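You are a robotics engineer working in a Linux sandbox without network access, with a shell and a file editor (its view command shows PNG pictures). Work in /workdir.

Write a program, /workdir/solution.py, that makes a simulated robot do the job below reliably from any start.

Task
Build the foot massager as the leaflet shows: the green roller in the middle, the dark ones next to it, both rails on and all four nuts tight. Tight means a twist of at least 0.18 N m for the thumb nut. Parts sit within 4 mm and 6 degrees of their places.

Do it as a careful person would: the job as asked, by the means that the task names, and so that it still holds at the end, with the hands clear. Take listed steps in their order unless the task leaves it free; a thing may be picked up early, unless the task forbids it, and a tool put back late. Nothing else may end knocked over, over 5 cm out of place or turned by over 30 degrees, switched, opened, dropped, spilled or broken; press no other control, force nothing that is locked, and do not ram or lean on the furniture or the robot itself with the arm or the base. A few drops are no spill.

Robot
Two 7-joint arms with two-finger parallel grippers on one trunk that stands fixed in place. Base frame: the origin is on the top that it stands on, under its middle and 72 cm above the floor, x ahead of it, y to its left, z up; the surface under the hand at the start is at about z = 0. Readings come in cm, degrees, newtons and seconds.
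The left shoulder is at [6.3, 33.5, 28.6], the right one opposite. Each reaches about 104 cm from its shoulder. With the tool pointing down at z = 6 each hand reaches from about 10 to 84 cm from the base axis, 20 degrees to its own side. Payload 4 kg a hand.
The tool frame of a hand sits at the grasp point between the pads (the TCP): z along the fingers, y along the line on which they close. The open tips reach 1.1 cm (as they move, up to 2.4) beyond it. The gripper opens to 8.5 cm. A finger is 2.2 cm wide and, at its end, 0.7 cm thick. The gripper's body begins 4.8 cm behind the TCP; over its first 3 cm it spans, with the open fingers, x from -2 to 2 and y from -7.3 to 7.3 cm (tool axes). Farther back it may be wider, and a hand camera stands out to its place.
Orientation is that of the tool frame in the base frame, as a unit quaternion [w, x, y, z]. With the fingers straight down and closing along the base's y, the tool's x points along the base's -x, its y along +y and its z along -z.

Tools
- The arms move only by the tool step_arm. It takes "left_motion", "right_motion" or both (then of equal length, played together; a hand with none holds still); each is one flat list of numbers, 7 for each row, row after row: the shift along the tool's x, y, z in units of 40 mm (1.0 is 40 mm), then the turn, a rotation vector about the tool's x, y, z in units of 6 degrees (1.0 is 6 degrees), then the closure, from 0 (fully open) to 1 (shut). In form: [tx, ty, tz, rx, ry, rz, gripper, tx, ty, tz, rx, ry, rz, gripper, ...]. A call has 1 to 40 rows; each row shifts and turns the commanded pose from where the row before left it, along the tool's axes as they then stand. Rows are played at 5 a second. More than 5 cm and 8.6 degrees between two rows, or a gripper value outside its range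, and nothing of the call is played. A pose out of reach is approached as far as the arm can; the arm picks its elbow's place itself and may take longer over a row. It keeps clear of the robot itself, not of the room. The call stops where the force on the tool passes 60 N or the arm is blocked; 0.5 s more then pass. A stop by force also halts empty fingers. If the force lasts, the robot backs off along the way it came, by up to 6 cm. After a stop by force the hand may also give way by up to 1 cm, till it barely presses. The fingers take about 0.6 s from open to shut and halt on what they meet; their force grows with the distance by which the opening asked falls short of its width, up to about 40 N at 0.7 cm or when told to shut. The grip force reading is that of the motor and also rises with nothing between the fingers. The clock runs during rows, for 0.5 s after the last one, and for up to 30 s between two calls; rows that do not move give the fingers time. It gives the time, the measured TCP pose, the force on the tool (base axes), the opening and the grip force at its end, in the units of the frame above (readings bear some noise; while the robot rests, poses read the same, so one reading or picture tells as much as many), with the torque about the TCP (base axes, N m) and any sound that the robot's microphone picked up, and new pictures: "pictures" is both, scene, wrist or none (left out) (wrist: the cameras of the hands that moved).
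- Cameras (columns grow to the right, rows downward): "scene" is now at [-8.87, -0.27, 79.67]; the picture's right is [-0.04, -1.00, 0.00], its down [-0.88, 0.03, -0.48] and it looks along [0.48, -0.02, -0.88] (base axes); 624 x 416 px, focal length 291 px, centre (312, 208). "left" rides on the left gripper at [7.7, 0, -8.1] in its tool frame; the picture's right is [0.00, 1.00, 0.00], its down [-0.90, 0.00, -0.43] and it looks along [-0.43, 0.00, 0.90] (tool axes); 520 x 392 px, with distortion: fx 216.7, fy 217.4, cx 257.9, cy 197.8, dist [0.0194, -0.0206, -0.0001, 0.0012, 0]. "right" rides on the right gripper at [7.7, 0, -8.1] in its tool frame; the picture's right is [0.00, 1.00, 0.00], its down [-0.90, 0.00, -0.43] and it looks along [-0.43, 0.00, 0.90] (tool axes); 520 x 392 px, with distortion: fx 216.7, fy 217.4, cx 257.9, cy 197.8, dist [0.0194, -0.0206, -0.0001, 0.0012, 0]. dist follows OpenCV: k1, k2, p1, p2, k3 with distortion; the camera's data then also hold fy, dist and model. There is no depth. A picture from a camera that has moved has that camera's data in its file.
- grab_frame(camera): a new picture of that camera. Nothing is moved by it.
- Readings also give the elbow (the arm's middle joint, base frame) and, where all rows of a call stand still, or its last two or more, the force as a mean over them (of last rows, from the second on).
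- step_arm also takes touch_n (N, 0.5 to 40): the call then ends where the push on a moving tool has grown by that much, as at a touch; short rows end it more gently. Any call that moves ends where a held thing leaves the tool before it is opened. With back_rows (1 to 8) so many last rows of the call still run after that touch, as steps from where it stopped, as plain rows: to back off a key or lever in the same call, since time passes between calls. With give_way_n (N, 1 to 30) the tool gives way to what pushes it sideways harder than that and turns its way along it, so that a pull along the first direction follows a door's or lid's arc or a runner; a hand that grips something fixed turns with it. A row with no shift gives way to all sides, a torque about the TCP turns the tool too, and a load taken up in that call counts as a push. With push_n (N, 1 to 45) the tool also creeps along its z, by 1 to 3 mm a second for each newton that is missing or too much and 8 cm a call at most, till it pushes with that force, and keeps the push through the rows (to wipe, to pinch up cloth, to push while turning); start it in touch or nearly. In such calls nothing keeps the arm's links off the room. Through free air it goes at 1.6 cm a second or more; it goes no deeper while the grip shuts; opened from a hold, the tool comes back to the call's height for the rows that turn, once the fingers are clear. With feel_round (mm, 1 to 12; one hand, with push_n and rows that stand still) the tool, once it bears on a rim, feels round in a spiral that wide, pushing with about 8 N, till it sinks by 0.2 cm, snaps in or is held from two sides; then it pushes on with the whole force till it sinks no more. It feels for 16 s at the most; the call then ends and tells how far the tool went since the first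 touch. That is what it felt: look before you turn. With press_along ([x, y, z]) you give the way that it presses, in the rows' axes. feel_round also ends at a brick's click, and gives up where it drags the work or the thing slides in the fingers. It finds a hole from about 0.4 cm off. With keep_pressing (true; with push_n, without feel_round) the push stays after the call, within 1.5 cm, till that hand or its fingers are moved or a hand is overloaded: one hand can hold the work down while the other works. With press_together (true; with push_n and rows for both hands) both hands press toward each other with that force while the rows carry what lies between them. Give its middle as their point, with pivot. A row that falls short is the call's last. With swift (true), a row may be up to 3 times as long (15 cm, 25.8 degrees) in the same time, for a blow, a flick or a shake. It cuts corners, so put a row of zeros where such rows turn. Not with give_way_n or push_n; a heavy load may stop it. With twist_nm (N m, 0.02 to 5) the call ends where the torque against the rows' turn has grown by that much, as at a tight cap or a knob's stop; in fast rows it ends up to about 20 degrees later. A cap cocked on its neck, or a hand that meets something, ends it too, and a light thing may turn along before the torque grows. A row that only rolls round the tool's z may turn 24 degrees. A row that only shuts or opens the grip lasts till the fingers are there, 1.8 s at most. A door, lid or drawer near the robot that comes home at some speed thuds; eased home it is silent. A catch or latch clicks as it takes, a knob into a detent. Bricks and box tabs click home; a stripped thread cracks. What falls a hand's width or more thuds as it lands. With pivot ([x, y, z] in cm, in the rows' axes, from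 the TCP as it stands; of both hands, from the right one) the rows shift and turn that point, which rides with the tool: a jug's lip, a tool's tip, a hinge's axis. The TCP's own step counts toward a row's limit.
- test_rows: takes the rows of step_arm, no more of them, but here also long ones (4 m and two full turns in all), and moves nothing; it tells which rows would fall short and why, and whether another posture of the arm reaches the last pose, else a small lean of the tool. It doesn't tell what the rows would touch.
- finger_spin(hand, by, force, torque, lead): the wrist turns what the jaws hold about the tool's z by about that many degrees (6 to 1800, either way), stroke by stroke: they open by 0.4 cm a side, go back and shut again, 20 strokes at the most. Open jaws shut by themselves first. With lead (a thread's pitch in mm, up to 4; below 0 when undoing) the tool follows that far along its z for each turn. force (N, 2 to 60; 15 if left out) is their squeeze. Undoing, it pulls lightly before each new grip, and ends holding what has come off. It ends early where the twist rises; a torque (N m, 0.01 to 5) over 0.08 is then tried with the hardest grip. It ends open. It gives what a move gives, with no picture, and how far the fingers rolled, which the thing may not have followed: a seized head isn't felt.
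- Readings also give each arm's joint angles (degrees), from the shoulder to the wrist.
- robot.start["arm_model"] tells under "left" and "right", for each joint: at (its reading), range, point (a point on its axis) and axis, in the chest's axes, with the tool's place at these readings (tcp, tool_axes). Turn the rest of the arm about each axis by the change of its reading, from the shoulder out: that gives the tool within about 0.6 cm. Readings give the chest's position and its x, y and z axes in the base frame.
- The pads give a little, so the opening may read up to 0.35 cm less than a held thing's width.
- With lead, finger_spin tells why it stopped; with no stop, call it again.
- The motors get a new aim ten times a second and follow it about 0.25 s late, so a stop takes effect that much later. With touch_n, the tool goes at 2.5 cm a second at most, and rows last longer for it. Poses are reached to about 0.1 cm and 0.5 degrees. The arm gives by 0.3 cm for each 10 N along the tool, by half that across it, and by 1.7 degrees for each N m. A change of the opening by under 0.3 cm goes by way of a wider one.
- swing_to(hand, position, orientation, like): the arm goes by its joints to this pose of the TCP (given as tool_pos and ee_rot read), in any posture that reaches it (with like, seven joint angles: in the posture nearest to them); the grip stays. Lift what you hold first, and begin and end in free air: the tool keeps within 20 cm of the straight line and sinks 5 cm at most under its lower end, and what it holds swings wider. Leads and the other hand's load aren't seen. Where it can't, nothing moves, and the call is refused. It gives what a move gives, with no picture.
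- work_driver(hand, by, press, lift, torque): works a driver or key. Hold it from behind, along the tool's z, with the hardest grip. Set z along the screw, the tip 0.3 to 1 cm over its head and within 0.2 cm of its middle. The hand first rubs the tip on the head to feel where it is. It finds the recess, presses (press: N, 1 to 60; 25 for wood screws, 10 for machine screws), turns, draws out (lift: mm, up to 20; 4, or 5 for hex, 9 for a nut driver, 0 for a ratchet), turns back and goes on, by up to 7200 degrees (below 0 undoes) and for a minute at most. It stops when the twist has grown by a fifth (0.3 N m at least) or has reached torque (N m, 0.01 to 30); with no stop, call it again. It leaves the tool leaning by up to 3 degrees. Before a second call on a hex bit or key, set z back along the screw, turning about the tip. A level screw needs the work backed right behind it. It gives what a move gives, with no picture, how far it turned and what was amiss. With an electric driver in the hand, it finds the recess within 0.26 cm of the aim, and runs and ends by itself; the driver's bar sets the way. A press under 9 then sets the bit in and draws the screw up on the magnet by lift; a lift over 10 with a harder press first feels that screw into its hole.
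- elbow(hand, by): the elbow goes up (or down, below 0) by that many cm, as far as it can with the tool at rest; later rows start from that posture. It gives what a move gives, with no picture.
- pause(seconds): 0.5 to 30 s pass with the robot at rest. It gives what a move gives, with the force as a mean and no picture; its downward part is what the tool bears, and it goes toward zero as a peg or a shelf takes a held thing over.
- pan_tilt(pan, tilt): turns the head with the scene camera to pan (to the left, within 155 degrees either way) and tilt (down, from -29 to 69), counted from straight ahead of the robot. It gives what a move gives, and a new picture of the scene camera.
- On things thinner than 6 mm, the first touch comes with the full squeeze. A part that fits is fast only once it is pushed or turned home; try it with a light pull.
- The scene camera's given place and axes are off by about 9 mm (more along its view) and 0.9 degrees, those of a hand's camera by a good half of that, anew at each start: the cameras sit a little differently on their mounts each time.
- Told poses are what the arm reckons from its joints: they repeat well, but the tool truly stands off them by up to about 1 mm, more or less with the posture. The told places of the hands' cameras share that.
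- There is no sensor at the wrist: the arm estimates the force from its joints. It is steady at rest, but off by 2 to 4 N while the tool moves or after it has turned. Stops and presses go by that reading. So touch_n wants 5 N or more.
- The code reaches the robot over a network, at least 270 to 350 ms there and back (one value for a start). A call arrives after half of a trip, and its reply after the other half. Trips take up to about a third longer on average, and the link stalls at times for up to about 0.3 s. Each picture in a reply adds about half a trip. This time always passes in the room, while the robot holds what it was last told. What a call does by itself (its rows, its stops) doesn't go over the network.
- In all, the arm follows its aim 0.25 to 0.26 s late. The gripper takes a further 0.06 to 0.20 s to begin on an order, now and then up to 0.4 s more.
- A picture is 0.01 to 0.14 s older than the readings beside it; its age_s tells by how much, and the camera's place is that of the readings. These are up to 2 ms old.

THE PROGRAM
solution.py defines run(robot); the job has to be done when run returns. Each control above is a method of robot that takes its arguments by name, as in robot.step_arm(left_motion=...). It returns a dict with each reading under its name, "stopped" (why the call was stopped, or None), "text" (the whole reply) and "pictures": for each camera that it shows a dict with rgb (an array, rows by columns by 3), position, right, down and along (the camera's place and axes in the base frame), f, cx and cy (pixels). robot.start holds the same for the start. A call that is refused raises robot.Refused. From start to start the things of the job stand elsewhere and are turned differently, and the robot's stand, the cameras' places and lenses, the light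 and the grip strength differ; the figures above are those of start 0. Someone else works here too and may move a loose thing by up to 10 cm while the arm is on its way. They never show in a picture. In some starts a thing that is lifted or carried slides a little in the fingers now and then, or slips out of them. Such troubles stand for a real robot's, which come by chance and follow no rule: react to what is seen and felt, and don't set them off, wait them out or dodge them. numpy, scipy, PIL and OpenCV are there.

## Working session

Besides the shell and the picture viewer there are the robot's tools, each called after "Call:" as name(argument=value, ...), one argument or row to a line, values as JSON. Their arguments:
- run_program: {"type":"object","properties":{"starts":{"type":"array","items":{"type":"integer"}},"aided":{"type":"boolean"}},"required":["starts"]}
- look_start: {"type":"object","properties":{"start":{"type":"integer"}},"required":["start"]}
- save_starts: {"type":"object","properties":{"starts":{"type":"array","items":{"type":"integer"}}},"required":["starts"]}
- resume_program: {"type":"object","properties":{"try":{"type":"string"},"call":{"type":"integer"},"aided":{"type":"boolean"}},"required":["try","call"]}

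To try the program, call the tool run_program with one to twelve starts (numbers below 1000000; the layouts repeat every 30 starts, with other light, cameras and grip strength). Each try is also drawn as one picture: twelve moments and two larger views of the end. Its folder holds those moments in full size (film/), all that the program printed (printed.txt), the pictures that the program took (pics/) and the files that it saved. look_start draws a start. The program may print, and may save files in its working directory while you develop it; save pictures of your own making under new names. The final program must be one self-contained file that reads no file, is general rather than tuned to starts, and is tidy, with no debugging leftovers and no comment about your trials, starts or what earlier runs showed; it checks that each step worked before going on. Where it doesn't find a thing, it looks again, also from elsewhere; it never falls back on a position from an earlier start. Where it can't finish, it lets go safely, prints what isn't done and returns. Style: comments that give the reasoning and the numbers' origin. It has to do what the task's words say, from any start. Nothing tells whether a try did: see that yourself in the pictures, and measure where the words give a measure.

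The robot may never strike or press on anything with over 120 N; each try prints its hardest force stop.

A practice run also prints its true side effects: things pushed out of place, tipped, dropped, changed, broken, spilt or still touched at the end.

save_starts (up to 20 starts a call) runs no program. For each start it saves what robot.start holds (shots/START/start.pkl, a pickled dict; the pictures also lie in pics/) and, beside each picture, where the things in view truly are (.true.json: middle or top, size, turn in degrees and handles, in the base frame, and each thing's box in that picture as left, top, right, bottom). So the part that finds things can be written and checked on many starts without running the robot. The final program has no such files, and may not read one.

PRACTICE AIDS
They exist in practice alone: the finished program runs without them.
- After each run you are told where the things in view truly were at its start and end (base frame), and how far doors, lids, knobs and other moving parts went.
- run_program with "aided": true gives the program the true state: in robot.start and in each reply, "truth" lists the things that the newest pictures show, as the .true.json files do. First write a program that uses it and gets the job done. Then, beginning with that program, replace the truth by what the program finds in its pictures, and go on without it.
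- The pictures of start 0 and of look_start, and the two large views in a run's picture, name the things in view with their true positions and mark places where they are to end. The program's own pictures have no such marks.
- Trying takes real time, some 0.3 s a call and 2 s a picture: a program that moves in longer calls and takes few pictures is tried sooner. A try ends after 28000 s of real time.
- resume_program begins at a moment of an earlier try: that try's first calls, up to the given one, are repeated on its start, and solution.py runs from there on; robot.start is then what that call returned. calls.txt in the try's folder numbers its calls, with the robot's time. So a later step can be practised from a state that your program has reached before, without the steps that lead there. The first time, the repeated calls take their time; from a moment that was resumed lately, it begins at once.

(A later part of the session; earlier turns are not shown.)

Call:
run_program(
  starts=[34,32,35,38,45,47,49,54,56,57],
  aided=true,
)

```text
start 34: the program ran to its end; ended at 1238 s after 280 calls; force stops 0; side effects: none; picture: runs/019_start34/film.png
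truly, at the start (base frame, cm): massager frame middle [32.5, -2.3, 3.5], turned -84.0 degrees; ribbed roller middle [35.0, 34.4, 2.9], turned -90.0 degrees; toothed roller middle [35.0, 28.2, 2.9], turned -90.0 degrees; ribbed roller middle [35.0, 22.0, 2.9], turned -90.0 degrees; cover rail middle [31.0, 41.5, 2.2], turned 0.0 degrees; toothed roller middle [35.0, -22.0, 2.9], turned -90.0 degrees; jade roller middle [38.1, -34.2, 2.2], turned -93.0 degrees; cover rail middle [35.8, -42.6, 1.4], turned -26.0 degrees; thumb nut middle [7.2, 8.1, 0.9], turned -147.0 degrees; thumb nut middle [21.0, 31.0, 1.4], turned -90.0 degrees; thumb nut middle [19.4, -25.2, 1.4], turned -137.0 degrees; thumb nut middle [20.0, -33.3, 1.4], turned 27.0 degrees; odds and ends drawer middle [62.7, -13.8, 30.4], slid to 0.0 (shut 0.0, open 9.0); spare batteries drawer middle [62.7, -13.8, 37.0], slid to 0.0 (shut 0.0, open 9.0); rubber bands drawer middle [62.7, -4.6, 30.4], slid to 0.0 (shut 0.0, open 9.0); hose washers drawer middle [62.7, -4.6, 37.0], slid to 0.0 (shut 0.0, open 9.0)
truly, at the end (base frame, cm): massager frame middle [32.5, -2.2, 3.5], turned -84.0 degrees; ribbed roller middle [32.0, 3.3, 4.0], turned -84.0 degrees; toothed roller middle [31.5, 8.9, 4.0], turned -84.0 degrees; ribbed roller middle [33.2, -7.8, 4.0], turned -84.0 degrees; cover rail middle [40.0, -1.5, 5.2], turned -84.0 degrees; toothed roller middle [33.7, -13.4, 4.0], turned -84.0 degrees; jade roller middle [32.6, -2.2, 4.0], turned -84.0 degrees; cover rail middle [25.2, -2.9, 5.3], turned 96.0 degrees; thumb nut middle [40.7, -9.8, 6.6], turned 119.0 degrees; thumb nut middle [24.3, 5.4, 6.6], turned -81.0 degrees; thumb nut middle [39.1, 6.9, 6.6], turned -38.0 degrees; thumb nut middle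 [20.0, -33.3, 1.4], turned 27.0 degrees; green roller tray middle [31.0, 31.5, 1.6], turned -90.0 degrees; green spares tray middle [31.0, -31.5, 1.6], turned -90.0 degrees; flat batteries drawer middle [62.7, 13.8, 30.4], slid to 0.0 (shut 0.0, open 9.0); coat buttons drawer middle [62.7, 13.8, 37.0], slid to 0.0 (shut 0.0, open 9.0)
truly, parts that move: odds and ends drawer slides from 0 (shut) to 90 (open) mm: 0 at the start, 0 to 0 on the way, 0 at the end; spare batteries drawer slides from 0 (shut) to 90 (open) mm: 0 at the start, 0 to 0 on the way, 0 at the end; rubber bands drawer slides from 0 (shut) to 90 (open) mm: 0 at the start, 0 to 0 on the way, 0 at the end; hose washers drawer slides from 0 (shut) to 90 (open) mm: 0 at the start, 0 to 0 on the way, 0 at the end; flat batteries drawer slides from 0 (shut) to 90 (open) mm: 0 at the start, 0 to 0 on the way, 0 at the end; spare pegs drawer slides from 0 (shut) to 90 (open) mm: 0 at the start, 0 to 0 on the way, 0 at the end; coat buttons drawer slides from 0 (shut) to 90 (open) mm: 0 at the start, 0 to 0 on the way, 0 at the end
628 Trying again: the fingers did not close on the nut.
1110 Trying again: the right arm stopped: out of reach.
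1122 Trying again: the right arm stopped: out of reach.
1141 Trying again: the left arm stopped: out of reach.
1152 Trying again: the right arm stopped: out of reach.
1169 Trying again: the left arm stopped: out of reach.
1185 Trying again: the left arm stopped: out of reach.
1195 Trying again: the right arm stopped: out of reach.
1207 Trying again: the right arm stopped: out of reach.
1225 Trying again: the left arm stopped: out of reach.
1235 Trying again: the right arm stopped: out of reach.
1238 Not done: put on and tighten a nut.

start 32: the program ran to its end; ended at 1303 s after 259 calls; force stops 0; side effects: none; picture: runs/019_start32/film.png
truly, at the start (base frame, cm): massager frame middle [28.5, -10.0, 3.5], turned -90.0 degrees; ribbed roller middle [35.0, 24.4, 2.9], turned -90.0 degrees; toothed roller middle [35.0, 18.2, 2.9], turned -90.0 degrees; ribbed roller middle [35.0, 12.0, 2.9], turned -90.0 degrees; cover rail middle [31.0, 31.5, 2.2], turned 0.0 degrees; toothed roller middle [35.0, -32.0, 2.9], turned -90.0 degrees; jade roller middle [43.9, -42.4, 2.7], turned -45.0 degrees; cover rail middle [31.0, -51.5, 2.2], turned 0.0 degrees; thumb nut middle [21.0, 13.0, 1.4], turned -90.0 degrees; thumb nut middle [21.0, 21.0, 1.4], turned -90.0 degrees; thumb nut middle [24.8, -26.8, 0.9], turned -72.0 degrees; thumb nut middle [24.3, -44.3, 1.4], turned -176.0 degrees; spare batteries drawer middle [62.7, -23.8, 37.0], slid to 0.0 (shut 0.0, open 9.0); odds and ends drawer middle [62.7, -23.8, 30.4], slid to 0.0 (shut 0.0, open 9.0); hose washers drawer middle [62.7, -14.6, 37.0], slid to 0.0 (shut 0.0, open 9.0); rubber bands drawer middle [62.7, -14.6, 30.4], slid to 0.0 (shut 0.0, open 9.0)
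truly, at the end (base frame, cm): massager frame middle [28.5, -10.0, 3.5], turned -90.0 degrees; ribbed roller middle [28.5, -4.5, 4.0], turned -90.0 degrees; toothed roller middle [28.5, 1.1, 4.0], turned -90.0 degrees; ribbed roller middle [28.5, -15.7, 4.0], turned -90.0 degrees; cover rail middle [21.0, -10.0, 5.2], turned -90.0 degrees; toothed roller middle [28.5, -21.3, 4.0], turned -90.0 degrees; jade roller middle [28.5, -10.1, 4.0], turned -90.0 degrees; cover rail middle [35.9, -10.1, 5.2], turned 90.0 degrees; thumb nut middle [35.9, -1.6, 6.6], turned -44.0 degrees; thumb nut middle [21.1, -18.4, 6.6], turned -72.0 degrees; thumb nut middle [21.1, -1.6, 6.6], turned -1.0 degrees; thumb nut middle [35.9, -18.4, 6.6], turned -170.0 degrees; green roller tray middle [31.0, 21.5, 1.6], turned -90.0 degrees; green spares tray middle [31.0, -41.5, 1.6], turned -90.0 degrees; flat batteries drawer middle [62.7, 3.8, 30.4], slid to 0.0 (shut 0.0, open 9.0); odds and ends drawer middle [62.7, -23.8, 30.4], slid to 0.0 (shut 0.0, open 9.0)
truly, parts that move: spare batteries drawer slides from 0 (shut) to 90 (open) mm: 0 at the start, 0 to 0 on the way, 0 at the end; odds and ends drawer slides from 0 (shut) to 90 (open) mm: 0 at the start, 0 to 0 on the way, 0 at the end; hose washers drawer slides from 0 (shut) to 90 (open) mm: 0 at the start, 0 to 0 on the way, 0 at the end; rubber bands drawer slides from 0 (shut) to 90 (open) mm: 0 at the start, 0 to 0 on the way, 0 at the end; flat batteries drawer slides from 0 (shut) to 90 (open) mm: 0 at the start, 0 to 0 on the way, 0 at the end; coat buttons drawer slides from 0 (shut) to 90 (open) mm: 0 at the start, 0 to 0 on the way, 0 at the end; spare pegs drawer slides from 0 (shut) to 90 (open) mm: 0 at the start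, 0 to 0 on the way, 0 at the end
1302 The foot massager is built.

start 35: the program ran to its end; ended at 1324 s after 264 calls; force stops 0; side effects: none; picture: runs/019_start35/film.png
truly, at the start (base frame, cm): massager frame middle [32.1, 9.6, 3.5], turned -95.0 degrees; ribbed roller middle [35.0, 44.4, 2.9], turned -90.0 degrees; toothed roller middle [35.0, 38.2, 2.9], turned -90.0 degrees; ribbed roller middle [35.0, 32.0, 2.9], turned -90.0 degrees; cover rail middle [31.0, 51.5, 2.2], turned 0.0 degrees; toothed roller middle [35.0, -12.0, 2.9], turned -90.0 degrees; jade roller middle [35.0, -18.2, 2.9], turned -90.0 degrees; cover rail middle [26.8, -36.1, 1.4], turned 89.0 degrees; thumb nut middle [21.0, 33.0, 1.4], turned -90.0 degrees; thumb nut middle [21.0, 41.0, 1.4], turned -90.0 degrees; thumb nut middle [12.8, -2.5, 0.9], turned -21.0 degrees; thumb nut middle [23.6, -19.6, 1.4], turned 75.0 degrees; odds and ends drawer middle [62.7, -3.8, 30.4], slid to 0.0 (shut 0.0, open 9.0); rubber bands drawer middle [62.7, 5.4, 30.4], slid to 0.0 (shut 0.0, open 9.0); spare batteries drawer middle [62.7, -3.8, 37.0], slid to 0.0 (shut 0.0, open 9.0); hose washers drawer middle [62.7, 5.4, 37.0], slid to 0.0 (shut 0.0, open 9.0)
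truly, at the end (base frame, cm): massager frame middle [32.1, 9.6, 3.5], turned -95.0 degrees; ribbed roller middle [31.7, 4.0, 4.0], turned -95.0 degrees; toothed roller middle [33.2, 20.7, 4.0], turned -95.0 degrees; ribbed roller middle [32.7, 15.1, 4.0], turned -95.0 degrees; cover rail middle [39.6, 8.9, 5.2], turned -95.0 degrees; toothed roller middle [31.2, -1.5, 4.0], turned -95.0 degrees; jade roller middle [32.2, 9.6, 4.0], turned -95.0 degrees; cover rail middle [24.7, 10.2, 5.2], turned -95.0 degrees; thumb nut middle [24.0, 1.9, 6.6], turned -147.0 degrees; thumb nut middle [25.5, 18.6, 6.6], turned -147.0 degrees; thumb nut middle [40.2, 17.3, 6.6], turned 40.0 degrees; thumb nut middle [38.8, 0.6, 6.6], turned 17.0 degrees; green spares tray middle [31.0, -21.4, 1.6], turned -90.0 degrees; green roller tray middle [31.0, 41.5, 1.6], turned -90.0 degrees; flat batteries drawer middle [62.7, 23.8, 30.4], slid to 0.0 (shut 0.0, open 9.0); odds and ends drawer middle [62.7, -3.8, 30.4], slid to 0.0 (shut 0.0, open 9.0)
truly, parts that move: odds and ends drawer slides from 0 (shut) to 90 (open) mm: 0 at the start, 0 to 0 on the way, 0 at the end; rubber bands drawer slides from 0 (shut) to 90 (open) mm: 0 at the start, 0 to 0 on the way, 0 at the end; spare batteries drawer slides from 0 (shut) to 90 (open) mm: 0 at the start, 0 to 0 on the way, 0 at the end; hose washers drawer slides from 0 (shut) to 90 (open) mm: 0 at the start, 0 to 0 on the way, 0 at the end; flat batteries drawer slides from 0 (shut) to 90 (open) mm: 0 at the start, 0 to 0 on the way, 0 at the end; coat buttons drawer slides from 0 (shut) to 90 (open) mm: 0 at the start, 0 to 0 on the way, 0 at the end; spare pegs drawer slides from 0 (shut) to 90 (open) mm: 0 at the start, 0 to 0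 on the way, 0 at the end; tap washers drawer slides from 0 (shut) to 90 (open) mm: 0 at the start, 0 to 0 on the way, 0 at the end
1323 The foot massager is built.

start 38: the program ran to its end; ended at 1358 s after 264 calls; force stops 0; side effects: none; picture: runs/019_start38/film.png
truly, at the start (base frame, cm): massager frame middle [33.5, -5.0, 3.5], turned -90.0 degrees; ribbed roller middle [40.0, 29.4, 2.9], turned -90.0 degrees; toothed roller middle [40.0, 23.2, 2.9], turned -90.0 degrees; ribbed roller middle [40.0, 17.0, 2.9], turned -90.0 degrees; cover rail middle [36.0, 36.5, 2.2], turned 0.0 degrees; toothed roller middle [35.3, -20.6, 1.7], turned 89.0 degrees; jade roller middle [37.0, -35.5, 2.2], turned 118.0 degrees; cover rail middle [36.7, -51.9, 1.4], turned 157.0 degrees; thumb nut middle [26.0, 18.0, 1.4], turned -90.0 degrees; thumb nut middle [26.0, 26.0, 1.4], turned -90.0 degrees; thumb nut middle [25.9, -31.5, 1.4], turned -179.0 degrees; thumb nut middle [23.5, -37.5, 1.4], turned -162.0 degrees; odds and ends drawer middle [67.7, -18.8, 30.4], slid to 0.0 (shut 0.0, open 9.0); spare batteries drawer middle [67.7, -18.8, 37.0], slid to 0.0 (shut 0.0, open 9.0); flat batteries drawer middle [67.7, 8.8, 30.4], slid to 0.0 (shut 0.0, open 9.0); rubber bands drawer middle [67.7, -9.6, 30.4], slid to 0.0 (shut 0.0, open 9.0)
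truly, at the end (base frame, cm): massager frame middle [33.5, -5.0, 3.5], turned -90.0 degrees; ribbed roller middle [33.6, 0.6, 4.0], turned -90.0 degrees; toothed roller middle [33.6, 6.2, 4.0], turned -90.0 degrees; ribbed roller middle [33.6, -10.6, 4.0], turned -90.0 degrees; cover rail middle [41.0, -5.0, 5.2], turned -90.0 degrees; toothed roller middle [33.6, -16.2, 4.0], turned 90.0 degrees; jade roller middle [33.6, -5.0, 4.0], turned 90.0 degrees; cover rail middle [26.2, -5.0, 5.2], turned -90.0 degrees; thumb nut middle [40.9, 3.4, 6.6], turned -67.0 degrees; thumb nut middle [40.9, -13.4, 6.6], turned 178.0 degrees; thumb nut middle [26.1, 3.4, 6.6], turned -133.0 degrees; thumb nut middle [26.1, -13.4, 6.6], turned 178.0 degrees; green roller tray middle [36.0, 26.5, 1.6], turned -90.0 degrees; green spares tray middle [36.0, -36.5, 1.6], turned -90.0 degrees; odds and ends drawer middle [67.7, -18.8, 30.4], slid to 0.0 (shut 0.0, open 9.0); flat batteries drawer middle [67.7, 8.8, 30.4], slid to 0.0 (shut 0.0, open 9.0)
truly, parts that move: odds and ends drawer slides from 0 (shut) to 90 (open) mm: 0 at the start, 0 to 0 on the way, 0 at the end; spare batteries drawer slides from 0 (shut) to 90 (open) mm: 0 at the start, 0 to 0 on the way, 0 at the end; flat batteries drawer slides from 0 (shut) to 90 (open) mm: 0 at the start, 0 to 0 on the way, 0 at the end; rubber bands drawer slides from 0 (shut) to 90 (open) mm: 0 at the start, 0 to 0 on the way, 0 at the end; coat buttons drawer slides from 0 (shut) to 90 (open) mm: 0 at the start, 0 to 0 on the way, 0 at the end; spare pegs drawer slides from 0 (shut) to 90 (open) mm: 0 at the start, 0 to 0 on the way, 0 at the end
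270 Trying again: the fingers did not close on the rail.
1358 The foot massager is built.

start 45: the program ran to its end; ended at 817 s after 235 calls; force stops 0; side effects: none; picture: runs/019_start45/film.png
truly, at the start (base frame, cm): massager frame middle [33.3, 4.9, 3.5], turned -86.0 degrees; ribbed roller middle [35.0, 39.4, 2.9], turned -90.0 degrees; toothed roller middle [35.0, 33.2, 2.9], turned -90.0 degrees; ribbed roller middle [35.0, 27.0, 2.9], turned -90.0 degrees; cover rail middle [31.0, 46.5, 2.2], turned 0.0 degrees; toothed roller middle [35.0, -17.0, 2.9], turned -90.0 degrees; jade roller middle [32.3, -27.6, 2.2], turned -87.0 degrees; cover rail middle [42.0, -34.3, 2.0], turned -179.0 degrees; thumb nut middle [21.0, 28.0, 1.4], turned -90.0 degrees; thumb nut middle [21.0, 36.0, 1.4], turned -90.0 degrees; thumb nut middle [21.6, -21.6, 1.4], turned -48.0 degrees; thumb nut middle [19.5, -31.7, 1.4], turned -163.0 degrees; rubber bands drawer middle [62.7, 0.4, 30.4], slid to 0.0 (shut 0.0, open 9.0); hose washers drawer middle [62.7, 0.4, 37.0], slid to 0.0 (shut 0.0, open 9.0); flat batteries drawer middle [62.7, 18.8, 30.4], slid to 0.0 (shut 0.0, open 9.0); coat buttons drawer middle [62.7, 18.8, 37.0], slid to 0.0 (shut 0.0, open 9.0)
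truly, at the end (base frame, cm): massager frame middle [33.3, 4.8, 3.5], turned -85.0 degrees; ribbed roller middle [32.9, 10.4, 4.0], turned -85.0 degrees; toothed roller middle [32.4, 16.0, 4.0], turned -85.0 degrees; ribbed roller middle [33.8, -0.8, 4.0], turned -85.0 degrees; cover rail middle [40.7, 5.4, 5.3], turned -85.0 degrees; toothed roller middle [34.2, -6.4, 4.0], turned -85.0 degrees; jade roller middle [33.3, 4.8, 4.0], turned -85.0 degrees; cover rail middle [42.0, -34.3, 2.0], turned -179.0 degrees; thumb nut middle [21.0, 28.0, 1.4], turned -90.0 degrees; thumb nut middle [21.0, 36.0, 1.4], turned -90.0 degrees; thumb nut middle [21.6, -21.6, 1.4], turned -48.0 degrees; thumb nut middle [19.5, -31.7, 1.4], turned -163.0 degrees; green roller tray middle [31.0, 36.5, 1.6], turned -90.0 degrees; green spares tray middle [31.0, -26.5, 1.6], turned -90.0 degrees; flat batteries drawer middle [62.7, 18.8, 30.4], slid to 0.0 (shut 0.0, open 9.0); odds and ends drawer middle [62.7, -8.8, 30.4], slid to 0.0 (shut 0.0, open 9.0)
truly, parts that move: rubber bands drawer slides from 0 (shut) to 90 (open) mm: 0 at the start, 0 to 0 on the way, 0 at the end; hose washers drawer slides from 0 (shut) to 90 (open) mm: 0 at the start, 0 to 0 on the way, 0 at the end; flat batteries drawer slides from 0 (shut) to 90 (open) mm: 0 at the start, 0 to 0 on the way, 0 at the end; coat buttons drawer slides from 0 (shut) to 90 (open) mm: 0 at the start, 0 to 0 on the way, 0 at the end; spare pegs drawer slides from 0 (shut) to 90 (open) mm: 0 at the start, 0 to 0 on the way, 0 at the end; odds and ends drawer slides from 0 (shut) to 90 (open) mm: 0 at the start, 0 to 0 on the way, 0 at the end
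332 Trying again: the fingers did not close on the rail.
362 Trying again: the rail is not where it seemed to be.
395 Trying again: the rail is not where it seemed to be.
444 Trying again: the rail is not where it seemed to be.
511 Trying again: the rail is not where it seemed to be.
561 Trying again: the rail is not where it seemed to be.
613 Trying again: the rail is not where it seemed to be.
672 Trying again: the rail is not where it seemed to be.
741 Trying again: the rail is not where it seemed to be.
807 Trying again: the rail is not where it seemed to be.
816 Not done: put on a rail; see that the rail lies flat; put on and tighten a nut; put on and tighten a nut; put on and tighten a nut; put on and tighten a nut.

start 47: the program ran to its end; ended at 1620 s after 328 calls; force stops 0; side effects: none; picture: runs/019_start47/film.png
truly, at the start (base frame, cm): massager frame middle [28.5, 0.0, 3.5], turned -90.0 degrees; ribbed roller middle [35.0, 34.4, 2.9], turned -90.0 degrees; toothed roller middle [35.0, 28.2, 2.9], turned -90.0 degrees; ribbed roller middle [35.0, 22.0, 2.9], turned -90.0 degrees; cover rail middle [31.0, 41.5, 2.2], turned 0.0 degrees; toothed roller middle [35.9, -16.8, 1.7], turned -90.0 degrees; jade roller middle [37.4, -33.0, 2.2], turned -80.0 degrees; cover rail middle [25.8, -46.4, 1.4], turned -89.0 degrees; thumb nut middle [21.0, 23.0, 1.4], turned -90.0 degrees; thumb nut middle [21.0, 31.0, 1.4], turned -90.0 degrees; thumb nut middle [23.8, -28.4, 1.4], turned 179.0 degrees; thumb nut middle [20.4, -37.8, 1.4], turned -4.0 degrees; rechargeable battery middle [59.2, 15.5, 31.5], turned 90.0 degrees; flat batteries drawer middle [62.7, 13.8, 30.4], slid to 0.0 (shut 0.0, open 9.0); odds and ends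 drawer middle [62.7, -13.8, 30.4], slid to 0.0 (shut 0.0, open 9.0); coat buttons drawer middle [62.7, 13.8, 37.0], slid to 0.0 (shut 0.0, open 9.0)
truly, at the end (base frame, cm): massager frame middle [28.5, 0.0, 3.5], turned -90.0 degrees; ribbed roller middle [28.6, 5.6, 4.0], turned -90.0 degrees; toothed roller middle [28.6, 11.2, 4.0], turned -90.0 degrees; ribbed roller middle [28.6, -5.6, 4.0], turned -90.0 degrees; cover rail middle [36.0, 0.0, 5.2], turned -90.0 degrees; toothed roller middle [28.6, -11.2, 4.0], turned -90.0 degrees; jade roller middle [28.6, 0.0, 4.0], turned -90.0 degrees; cover rail middle [21.1, 0.0, 5.2], turned 90.0 degrees; thumb nut middle [35.9, -8.4, 6.6], turned -180.0 degrees; thumb nut middle [21.1, 8.4, 6.6], turned -92.0 degrees; thumb nut middle [35.9, 8.4, 6.6], turned 179.0 degrees; thumb nut middle [21.1, -8.4, 6.6], turned -92.0 degrees; green roller tray middle [31.0, 31.5, 1.6], turned -90.0 degrees; green spares tray middle [31.0, -31.5, 1.6], turned -90.0 degrees; flat batteries drawer middle [62.7, 13.8, 30.4], slid to 0.0 (shut 0.0, open 9.0); coat buttons drawer middle [62.7, 13.8, 37.0], slid to 0.0 (shut 0.0, open 9.0)
truly, parts that move: flat batteries drawer slides from 0 (shut) to 90 (open) mm: 0 at the start, 0 to 0 on the way, 0 at the end; odds and ends drawer slides from 0 (shut) to 90 (open) mm: 0 at the start, 0 to 0 on the way, 0 at the end; coat buttons drawer slides from 0 (shut) to 90 (open) mm: 0 at the start, 0 to 0 on the way, 0 at the end; spare pegs drawer slides from 0 (shut) to 90 (open) mm: 0 at the start, 0 to 0 on the way, 0 at the end; rubber bands drawer slides from 0 (shut) to 90 (open) mm: 0 at the start, 0 to 0 on the way, 0 at the end; hose washers drawer slides from 0 (shut) to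 90 (open) mm: 0 at the start, 0 to 0 on the way, 0 at the end
1156 Trying again: the left arm stopped: out of reach.
1180 Trying again: the left arm stopped: out of reach.
1183 The right arm keeps its posture: it found no way there; nothing moved
1208 Trying again: the left arm stopped: out of reach.
1210 The right arm keeps its posture: it found no way there; nothing moved
1236 Trying again: the left arm stopped: out of reach.
1238 The right arm keeps its posture: it found no way there; nothing moved
1277 Trying again: the right arm stopped: out of reach.
1281 While clearing up: the right arm stopped: out of reach.
1285 While clearing up: the right arm stopped: out of reach.
1619 The foot massager is built.

start 49: the program ran to its end; ended at 790 s after 230 calls; force stops 0; side effects: none; picture: runs/019_start49/film.png
truly, at the start (base frame, cm): massager frame middle [31.8, -0.9, 3.5], turned -111.0 degrees; ribbed roller middle [40.0, 34.4, 2.9], turned -90.0 degrees; toothed roller middle [40.0, 28.2, 2.9], turned -90.0 degrees; ribbed roller middle [40.0, 22.0, 2.9], turned -90.0 degrees; cover rail middle [36.0, 41.5, 2.2], turned 0.0 degrees; toothed roller middle [40.0, -22.0, 2.9], turned -90.0 degrees; jade roller middle [46.2, -34.7, 2.6], turned -53.0 degrees; cover rail middle [41.2, -46.8, 0.5], turned 178.0 degrees; thumb nut middle [23.2, 20.7, 1.4], turned 135.0 degrees; thumb nut middle [26.0, 31.0, 1.4], turned -90.0 degrees; thumb nut middle [25.4, -25.0, 1.4], turned 75.0 degrees; thumb nut middle [31.3, -40.4, 1.4], turned 72.0 degrees; flat batteries drawer middle [67.7, 13.8, 30.4], slid to 0.0 (shut 0.0, open 9.0); odds and ends drawer middle [67.7, -13.8, 30.4], slid to 0.0 (shut 0.0, open 9.0); rubber bands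 drawer middle [67.7, -4.6, 30.4], slid to 0.0 (shut 0.0, open 9.0); spare pegs drawer middle [67.7, 4.6, 30.4], slid to 0.0 (shut 0.0, open 9.0)
truly, at the end (base frame, cm): massager frame middle [31.8, -0.9, 3.5], turned -111.0 degrees; ribbed roller middle [33.9, 4.2, 4.0], turned -111.0 degrees; toothed roller middle [35.9, 9.5, 4.0], turned -111.0 degrees; ribbed roller middle [29.9, -6.2, 4.0], turned -111.0 degrees; cover rail middle [38.8, -3.6, 5.3], turned -111.0 degrees; toothed roller middle [27.9, -11.5, 4.0], turned -111.0 degrees; jade roller middle [31.9, -1.0, 4.0], turned -111.0 degrees; cover rail middle [25.6, 1.4, 6.7], turned -110.0 degrees; thumb nut middle [23.2, 20.7, 1.4], turned 135.0 degrees; thumb nut middle [26.0, 31.0, 1.4], turned -90.0 degrees; thumb nut middle [25.4, -25.0, 1.4], turned 75.0 degrees; thumb nut middle [31.3, -40.4, 1.4], turned 72.0 degrees; green roller tray middle [36.0, 31.5, 1.6], turned -90.0 degrees; green spares tray middle [36.0, -31.5, 1.6], turned -90.0 degrees; flat batteries drawer middle [67.7, 13.8, 30.4], slid to 0.0 (shut 0.0, open 9.0); odds and ends drawer middle [67.7, -13.8, 30.4], slid to 0.0 (shut 0.0, open 9.0)
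truly, parts that move: flat batteries drawer slides from 0 (shut) to 90 (open) mm: 0 at the start, 0 to 0 on the way, 0 at the end; odds and ends drawer slides from 0 (shut) to 90 (open) mm: 0 at the start, 0 to 0 on the way, 0 at the end; rubber bands drawer slides from 0 (shut) to 90 (open) mm: 0 at the start, 0 to 0 on the way, 0 at the end; spare pegs drawer slides from 0 (shut) to 90 (open) mm: 0 at the start, 0 to 0 on the way, 0 at the end
373 Trying again: the rail slipped out of the fingers.
402 Trying again: the rail is not where it seemed to be.
447 Trying again: the right arm stopped: out of reach.
488 Trying again: the left arm stopped: out of reach.
531 Trying again: the right arm stopped: out of reach.
582 Trying again: the rail is not where it seemed to be.
650 Trying again: the fingers did not close on the rail.
696 Trying again: the left arm stopped: out of reach.
740 Trying again: the right arm stopped: out of reach.
785 Trying again: the left arm stopped: out of reach.
789 Not done: put on a rail; see that the rail lies flat; put on and tighten a nut; put on and tighten a nut; put on and tighten a nut; put on and tighten a nut.

start 54: the program ran to its end; ended at 1283 s after 256 calls; force stops 0; side effects: none; picture: runs/019_start54/film.png
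truly, at the start (base frame, cm): massager frame middle [29.3, -1.6, 3.5], turned -85.0 degrees; ribbed roller middle [35.0, 34.4, 2.9], turned -90.0 degrees; toothed roller middle [35.0, 28.2, 2.9], turned -90.0 degrees; ribbed roller middle [35.0, 22.0, 2.9], turned -90.0 degrees; cover rail middle [31.0, 41.5, 2.2], turned 0.0 degrees; toothed roller middle [35.0, -22.0, 2.9], turned -90.0 degrees; jade roller middle [35.0, -28.2, 2.9], turned -90.0 degrees; cover rail middle [40.4, -39.3, 1.8], turned 20.0 degrees; thumb nut middle [21.0, 23.0, 1.4], turned -90.0 degrees; thumb nut middle [21.0, 31.0, 1.4], turned -90.0 degrees; thumb nut middle [21.0, -23.0, 1.4], turned -90.0 degrees; thumb nut middle [23.4, -28.1, 1.4], turned -138.0 degrees; flat batteries drawer middle [62.7, 13.8, 30.4], slid to 0.0 (shut 0.0, open 9.0); odds and ends drawer middle [62.7, -13.8, 30.4], slid to 0.0 (shut 0.0, open 9.0); rubber bands drawer middle [62.7, -4.6, 30.4], slid to 0.0 (shut 0.0, open 9.0); coat buttons drawer middle [62.7, 13.8, 37.0], slid to 0.0 (shut 0.0, open 9.0)
truly, at the end (base frame, cm): massager frame middle [29.3, -1.7, 3.5], turned -85.0 degrees; ribbed roller middle [28.8, 3.9, 4.0], turned -85.0 degrees; toothed roller middle [28.3, 9.4, 4.0], turned -85.0 degrees; ribbed roller middle [29.8, -7.3, 4.0], turned -85.0 degrees; cover rail middle [36.7, -1.0, 5.2], turned -85.0 degrees; toothed roller middle [30.4, -12.9, 4.0], turned -85.0 degrees; jade roller middle [29.3, -1.7, 4.0], turned -85.0 degrees; cover rail middle [21.9, -2.4, 5.2], turned 95.0 degrees; thumb nut middle [37.4, -9.4, 6.6], turned -177.0 degrees; thumb nut middle [22.7, -10.7, 6.6], turned -83.0 degrees; thumb nut middle [35.9, 7.4, 6.6], turned -40.0 degrees; thumb nut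 middle [21.1, 6.0, 6.6], turned -139.0 degrees; green roller tray middle [31.0, 31.5, 1.6], turned -90.0 degrees; green spares tray middle [31.0, -31.5, 1.6], turned -90.0 degrees; flat batteries drawer middle [62.7, 13.8, 30.4], slid to 0.0 (shut 0.0, open 9.0); coat buttons drawer middle [62.7, 13.8, 37.0], slid to 0.0 (shut 0.0, open 9.0)
truly, parts that move: flat batteries drawer slides from 0 (shut) to 90 (open) mm: 0 at the start, 0 to 0 on the way, 0 at the end; odds and ends drawer slides from 0 (shut) to 90 (open) mm: 0 at the start, 0 to 0 on the way, 0 at the end; rubber bands drawer slides from 0 (shut) to 90 (open) mm: 0 at the start, 0 to 0 on the way, 0 at the end; coat buttons drawer slides from 0 (shut) to 90 (open) mm: 0 at the start, 0 to 0 on the way, 0 at the end; spare batteries drawer slides from 0 (shut) to 90 (open) mm: 0 at the start, 0 to 0 on the way, 0 at the end; spare pegs drawer slides from 0 (shut) to 90 (open) mm: 0 at the start, 0 to 0 on the way, 0 at the end
1283 The foot massager is built.

start 56: the program ran to its end; ended at 1331 s after 261 calls; force stops 0; side effects: none; picture: runs/019_start56/film.png
truly, at the start (base frame, cm): massager frame middle [32.8, -0.2, 3.5], turned -88.0 degrees; ribbed roller middle [40.0, 34.4, 2.9], turned -90.0 degrees; toothed roller middle [40.0, 28.2, 2.9], turned -90.0 degrees; ribbed roller middle [40.0, 22.0, 2.9], turned -90.0 degrees; cover rail middle [32.3, 43.0, 1.7], turned 171.0 degrees; toothed roller middle [40.0, -22.0, 2.9], turned -90.0 degrees; jade roller middle [40.0, -28.2, 2.9], turned -90.0 degrees; cover rail middle [36.1, -37.8, 1.6], turned -169.0 degrees; thumb nut middle [23.9, 20.2, 1.4], turned -17.0 degrees; thumb nut middle [26.0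, 31.0, 1.4], turned -90.0 degrees; thumb nut middle [12.0, -7.9, 0.9], turned -152.0 degrees; thumb nut middle [24.4, -28.5, 1.4], turned -35.0 degrees; rechargeable battery middle [64.2, 15.5, 31.5], turned 90.0 degrees; flat batteries drawer middle [67.7, 13.8, 30.4], slid to 0.0 (shut 0.0, open 9.0); coat buttons drawer middle [67.7, 13.8, 37.0], slid to 0.0 (shut 0.0, open 9.0); green roller tray middle [36.0, 31.5, 1.6], turned -90.0 degrees
truly, at the end (base frame, cm): massager frame middle [32.8, -0.2, 3.5], turned -88.0 degrees; ribbed roller middle [32.7, 5.4, 4.0], turned -88.0 degrees; toothed roller middle [32.5, 11.0, 4.0], turned -88.0 degrees; ribbed roller middle [33.0, -5.7, 4.0], turned -88.0 degrees; cover rail middle [25.4, -0.4, 5.2], turned -88.0 degrees; toothed roller middle [33.2, -11.3, 4.0], turned -88.0 degrees; jade roller middle [32.9, -0.2, 4.0], turned -88.0 degrees; cover rail middle [40.3, 0.1, 5.2], turned -88.0 degrees; thumb nut middle [25.1, 8.0, 6.6], turned -136.0 degrees; thumb nut middle [39.9, 8.4, 6.6], turned -111.0 degrees; thumb nut middle [40.4, -8.4, 6.6], turned 113.0 degrees; thumb nut middle [25.6, -8.8, 6.6], turned -45.0 degrees; green roller tray middle [36.0, 31.5, 1.6], turned -90.0 degrees; green spares tray middle [36.0, -31.4, 1.6], turned -90.0 degrees; odds and ends drawer middle [67.7, -13.8, 30.4], slid to 0.0 (shut 0.0, open 9.0); flat batteries drawer middle [67.7, 13.8, 30.4], slid to 0.0 (shut 0.0, open 9.0)
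truly, parts that move: flat batteries drawer slides from 0 (shut) to 90 (open) mm: 0 at the start, 0 to 0 on the way, 0 at the end; coat buttons drawer slides from 0 (shut) to 90 (open) mm: 0 at the start, 0 to 0 on the way, 0 at the end; rubber bands drawer slides from 0 (shut) to 90 (open) mm: 0 at the start, 0 to 0 on the way, 0 at the end; spare pegs drawer slides from 0 (shut) to 90 (open) mm: 0 at the start, 0 to 0 on the way, 0 at the end; hose washers drawer slides from 0 (shut) to 90 (open) mm: 0 at the start, 0 to 0 on the way, 0 at the end; odds and ends drawer slides from 0 (shut) to 90 (open) mm: 0 at the start, 0 to 0 on the way, 0 at the end
1330 The foot massager is built.

start 57: the program ran to its end; ended at 697 s after 225 calls; force stops 0; side effects: none; picture: runs/019_start57/film.png
truly, at the start (base frame, cm): massager frame middle [27.1, 8.1, 3.5], turned -91.0 degrees; ribbed roller middle [35.0, 44.4, 2.9], turned -90.0 degrees; toothed roller middle [35.0, 38.2, 2.9], turned -90.0 degrees; ribbed roller middle [35.0, 32.0, 2.9], turned -90.0 degrees; cover rail middle [33.1, 56.5, 0.5], turned -179.0 degrees; toothed roller middle [35.0, -12.0, 2.9], turned -90.0 degrees; jade roller middle [35.0, -18.2, 2.9], turned -90.0 degrees; cover rail middle [38.7, -34.3, 1.6], turned -3.0 degrees; thumb nut middle [21.0, 33.0, 1.4], turned -90.0 degrees; thumb nut middle [21.0, 41.0, 1.4], turned -90.0 degrees; thumb nut middle [20.4, -10.6, 1.4], turned -39.0 degrees; thumb nut middle [27.4, -24.9, 1.4], turned -147.0 degrees; rubber bands drawer middle [62.7, 5.4, 30.4], slid to 0.0 (shut 0.0, open 9.0); spare batteries drawer middle [62.7, -3.8, 37.0], slid to 0.0 (shut 0.0, open 9.0); odds and ends drawer middle [62.7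, -3.8, 30.4], slid to 0.0 (shut 0.0, open 9.0); tap washers drawer middle [62.7, 14.6, 37.0], slid to 0.0 (shut 0.0, open 9.0)
truly, at the end (base frame, cm): massager frame middle [27.1, 8.1, 3.5], turned -91.0 degrees; ribbed roller middle [27.1, 2.6, 4.0], turned -91.0 degrees; toothed roller middle [27.3, 19.4, 4.0], turned -91.0 degrees; ribbed roller middle [27.1, 13.8, 4.0], turned -91.0 degrees; cover rail middle [33.1, 56.5, 0.5], turned -179.0 degrees; toothed roller middle [27.0, -3.0, 4.0], turned -91.0 degrees; jade roller middle [27.0, 8.2, 4.0], turned -91.0 degrees; cover rail middle [36.5, 9.0, 1.0], turned 89.0 degrees; thumb nut middle [21.0, 33.0, 1.4], turned -90.0 degrees; thumb nut middle [21.0, 41.0, 1.4], turned -90.0 degrees; thumb nut middle [20.4, -10.6, 1.4], turned -39.0 degrees; thumb nut middle [27.4, -24.9, 1.4], turned -147.0 degrees; green spares tray middle [31.0, -21.5, 1.6], turned -90.0 degrees; green roller tray middle [31.0, 41.5, 1.6], turned -90.0 degrees; flat batteries drawer middle [62.7, 23.8, 30.4], slid to 0.0 (shut 0.0, open 9.0); coat buttons drawer middle [62.7, 23.8, 37.0], slid to 0.0 (shut 0.0, open 9.0)
truly, parts that move: rubber bands drawer slides from 0 (shut) to 90 (open) mm: 0 at the start, 0 to 0 on the way, 0 at the end; spare batteries drawer slides from 0 (shut) to 90 (open) mm: 0 at the start, 0 to 0 on the way, 0 at the end; odds and ends drawer slides from 0 (shut) to 90 (open) mm: 0 at the start, 0 to 0 on the way, 0 at the end; tap washers drawer slides from 0 (shut) to 90 (open) mm: 0 at the start, 0 to 0 on the way, 0 at the end; flat batteries drawer slides from 0 (shut) to 90 (open) mm: 0 at the start, 0 to 0 on the way, 0 at the end; coat buttons drawer slides from 0 (shut) to 90 (open) mm: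 0 at the start, 0 to 0 on the way, 0 at the end; spare pegs drawer slides from 0 (shut) to 90 (open) mm: 0 at the start, 0 to 0 on the way, 0 at the end
402 Trying again: the fingers met something on their way to the rail.
433 Trying again: the fingers met something on their way to the rail.
461 Trying again: the fingers met something on their way to the rail.
491 Trying again: the fingers met something on their way to the rail.
520 Trying again: the fingers met something on their way to the rail.
554 Trying again: the fingers met something on their way to the rail.
576 Trying again: the fingers met something on their way to the rail.
601 Trying again: the rail is not where it seemed to be.
634 Trying again: the rail cannot be put in place with this grip.
690 Trying again: the fingers met something on their way to the rail.
696 Not done: put on a rail; see that the rail lies flat; put on and tighten a nut; put on and tighten a nut; put on and tighten a nut; put on and tighten a nut.
```

```bash
cd /workdir; f(){ grep -v "best_fit\|search_parts\|search_frame\|set_fingers\|swing_to" runs/019_start$1/log.txt | awk -v a=$2 -v b=$3 '$2>=a && $2<=b' | cut -c1-${4:-210}; }; f 34 618 629; f 34 1098 1142 260; echo ==47; f 47 1145 1184 260; f 47 1262 1286 260
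```

```text
 184  621.2   fit_loose [nut [v59 v60]] -> <19.41 -25.21 1.39 h-0.0 s0.0> TRUE [19.4, -25.2, 1.4] y-137.0 t0
 184  621.2   plan [ nut [[-1 -1] [-1 1] [1 -1]] [right]] -> [5.38 right <20.04 -25.04 3.39 f15.0 l18> <0.65 0.00 2.00 f0.0 l18> 4.05] 
 186  626.2   feel [ right] -> 0.00 <20.04 -25.04 3.39 f15.0 l18> at <19.98 -25.04 3.38 f15.1 l18>
 187  627.6  PRINT Trying again: the fingers did not close on the nut.
 187  627.6  > clear_up [] real 648 cpu 55
 246 1105.2  > mount_nut [] real 1200 cpu 65
 246 1105.2   plan [ nut [[1 -1]] [left right]] -> [4.93 right <20.67 -32.81 3.25 f30.1 l24> <0.86 0.00 1.92 f0.0 l24> 4.05] 
 247 1109.5   CALL step_arm {'pictures': 'wrist'} None {'right hand out of reach, approached as far as the arm can': "row 12 (row 12: the arm would meet the robot's body; short by 1.9 cm and 0.0 degrees)"} [13.22, -27.76, 25.59] [19.8, -30.9, -6.3, 135.6, -3.2
 247 1109.5  PRINT Trying again: the right arm stopped: out of reach.
 247 1109.5  > clear_up [] real 1204 cpu 66
 247 1109.5  > straighten [ right] real 1204 cpu 66
 249 1114.5  > mount_nut [] real 1207 cpu 66
 249 1114.5   > survey [ nut] real 1207 cpu 66
 250 1117.0   plan [ nut [[1 -1]] [left right]] -> [6.42 right <20.65 -32.77 3.28 f30.0 l24> <0.86 0.00 1.92 f0.0 l24> 4.05] 
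 251 1122.5   CALL step_arm {'pictures': 'wrist'} None {'right hand out of reach, approached as far as the arm can': "row 9 (row 9: the arm would meet the robot's body; short by 2.2 cm and 0.0 degrees)"} [13.24, -27.74, 25.88] [3.0, -32.4, -12.2, 135.0, -6.8, 
 251 1122.5  PRINT Trying again: the right arm stopped: out of reach.
 251 1122.5  > clear_up [] real 1215 cpu 68
 251 1122.5  > straighten [ right] real 1215 cpu 68
 253 1127.0  > mount_nut [] real 1218 cpu 68
 253 1127.0   > survey [ nut] real 1218 cpu 68
 254 1129.3   plan [ nut [[1 -1]] [left right]] -> [6.90 left <20.32 -33.01 3.42 f30.0 l12> <0.44 0.00 2.06 f0.0 l12> 4.05] 
 256 1140.8   CALL step_arm {'pictures': 'wrist'} None {'left hand out of reach, approached as far as the arm can': 'row 18 (row 18: the arm would meet the other arm; short by 2.5 cm and 0.0 degrees)'} [13.39, -27.88, 26.05] [74.5, 47.5, -23.4, 45.7, 16.7, 89.
 256 1140.8  PRINT Trying again: the left arm stopped: out of reach.
 256 1140.8  > clear_up [] real 1230 cpu 72
 256 1140.8  > mount_nut [] real 1230 cpu 72
 256 1140.8   > survey [ nut] real 1230 cpu 72
==47
 247 1146.8  > mount_nut [] real 1271 cpu 100
 247 1146.8   plan [ nut [[1 -1]] [left right]] -> [7.81 left <20.52 -37.42 3.26 f-119.9 l12> <-0.44 0.00 2.06 f-0.0 l12> 4.05] 
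 249 1155.6   CALL step_arm {'pictures': 'wrist'} None {'left hand out of reach, approached as far as the arm can': 'row 21 (row 21: the arm would meet the other arm; short by 0.7 cm and 1.0 degrees)'} [17.01, -22.23, 35.05] [62.6, 42.1, -44.6, 45.6, 28.4, 100
 249 1155.6  PRINT Trying again: the left arm stopped: out of reach.
 249 1155.6  > clear_up [] real 1277 cpu 101
 249 1155.6  > mount_nut [] real 1277 cpu 101
 249 1155.6   > survey [ nut] real 1277 cpu 101
 252 1168.9   plan [ nut [[1 -1]] [left right]] -> [9.40 left <20.52 -37.46 3.28 f-119.9 l12> <-0.44 0.00 2.06 f-0.0 l12> 4.05] 
 254 1179.9   CALL step_arm {'pictures': 'wrist'} None {'left hand out of reach, approached as far as the arm can': 'row 22 (row 22: joint 6 at its end (1 is at the shoulder); short by 2.2 cm and 2.0 degrees)'} [14.96, -29.11, 35.88] [81.5, 56.4, -0.9, 5.2, 0.
 254 1179.9  PRINT Trying again: the left arm stopped: out of reach.
 254 1179.9  > clear_up [] real 1298 cpu 106
 254 1179.9  > straighten [ right] real 1298 cpu 106
 255 1182.9   PRINT The right arm keeps its posture: it found no way there; nothing moved
 255 1182.9  > mount_nut [] real 1300 cpu 106
 255 1182.9   > survey [ nut] real 1300 cpu 106
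 273 1265.1   fit_loose [nut [v100 v101 v102]] -> <20.37 -37.82 1.42 h-0.0 s0.0> TRUE [20.4, -37.8, 1.4] y-4.0 t0
 273 1265.1   plan [ nut [[1 -1]] [right]] -> [9.03 right <21.22 -37.33 3.62 f30.0 l24> <0.98 0.00 2.20 f0.0 l24> 4.05] 
 275 1269.9   feel [ right] -> 0.00 <21.22 -37.33 3.62 f30.0 l24> at <21.19 -37.30 3.62 f30.0 l24>
 277 1272.9   > gauge_nut [ right [1 -1]] real 1372 cpu 122
 278 1277.0    CALL step_arm {'pictures': 'wrist'} None {'right hand out of reach, approached as far as the arm can': 'row 14 (row 14: joint 1 at its end (1 is at the shoulder); short by 1.1 cm and 1.0 degrees)'} [22.07, -5.62, 11.78] [175.4, -64.3, 94.6, 115.
 278 1277.0  PRINT Trying again: the right arm stopped: out of reach.
 278 1277.0  > clear_up [] real 1376 cpu 122
 278 1277.0   > put_down [ right] real 1376 cpu 122
 279 1278.8    free_spot [ right] -> <13.00 -4.91 0.90 h90.0 s0.0> 
 280 1281.1    CALL step_arm {'pictures': 'none'} None {'right hand out of reach, approached as far as the arm can': 'row 3 (row 3: joint 1 at its end (1 is at the shoulder); short by 0.5 cm and 4.0 degrees)'} [21.75, -5.63, 15.4] [175.4, -59.3, 92.2, 113.1, 3
 280 1281.1   PRINT While clearing up: the right arm stopped: out of reach.
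 280 1281.1   > put_down [ right] real 1380 cpu 123
 281 1282.7    free_spot [ right] -> <13.00 -4.91 0.90 h90.0 s0.0> 
 282 1285.2    CALL step_arm {'pictures': 'none'} None {'right hand out of reach, approached as far as the arm can': 'row 3 (row 3: joint 1 at its end (1 is at the shoulder); short by 0.6 cm and 4.0 degrees)'} [21.38, -5.5, 18.81] [175.4, -50.6, 94.1, 110.8, 3
 282 1285.2   PRINT While clearing up: the right arm stopped: out of reach.
 282 1285.2   > lower [ right] real 1384 cpu 123
```

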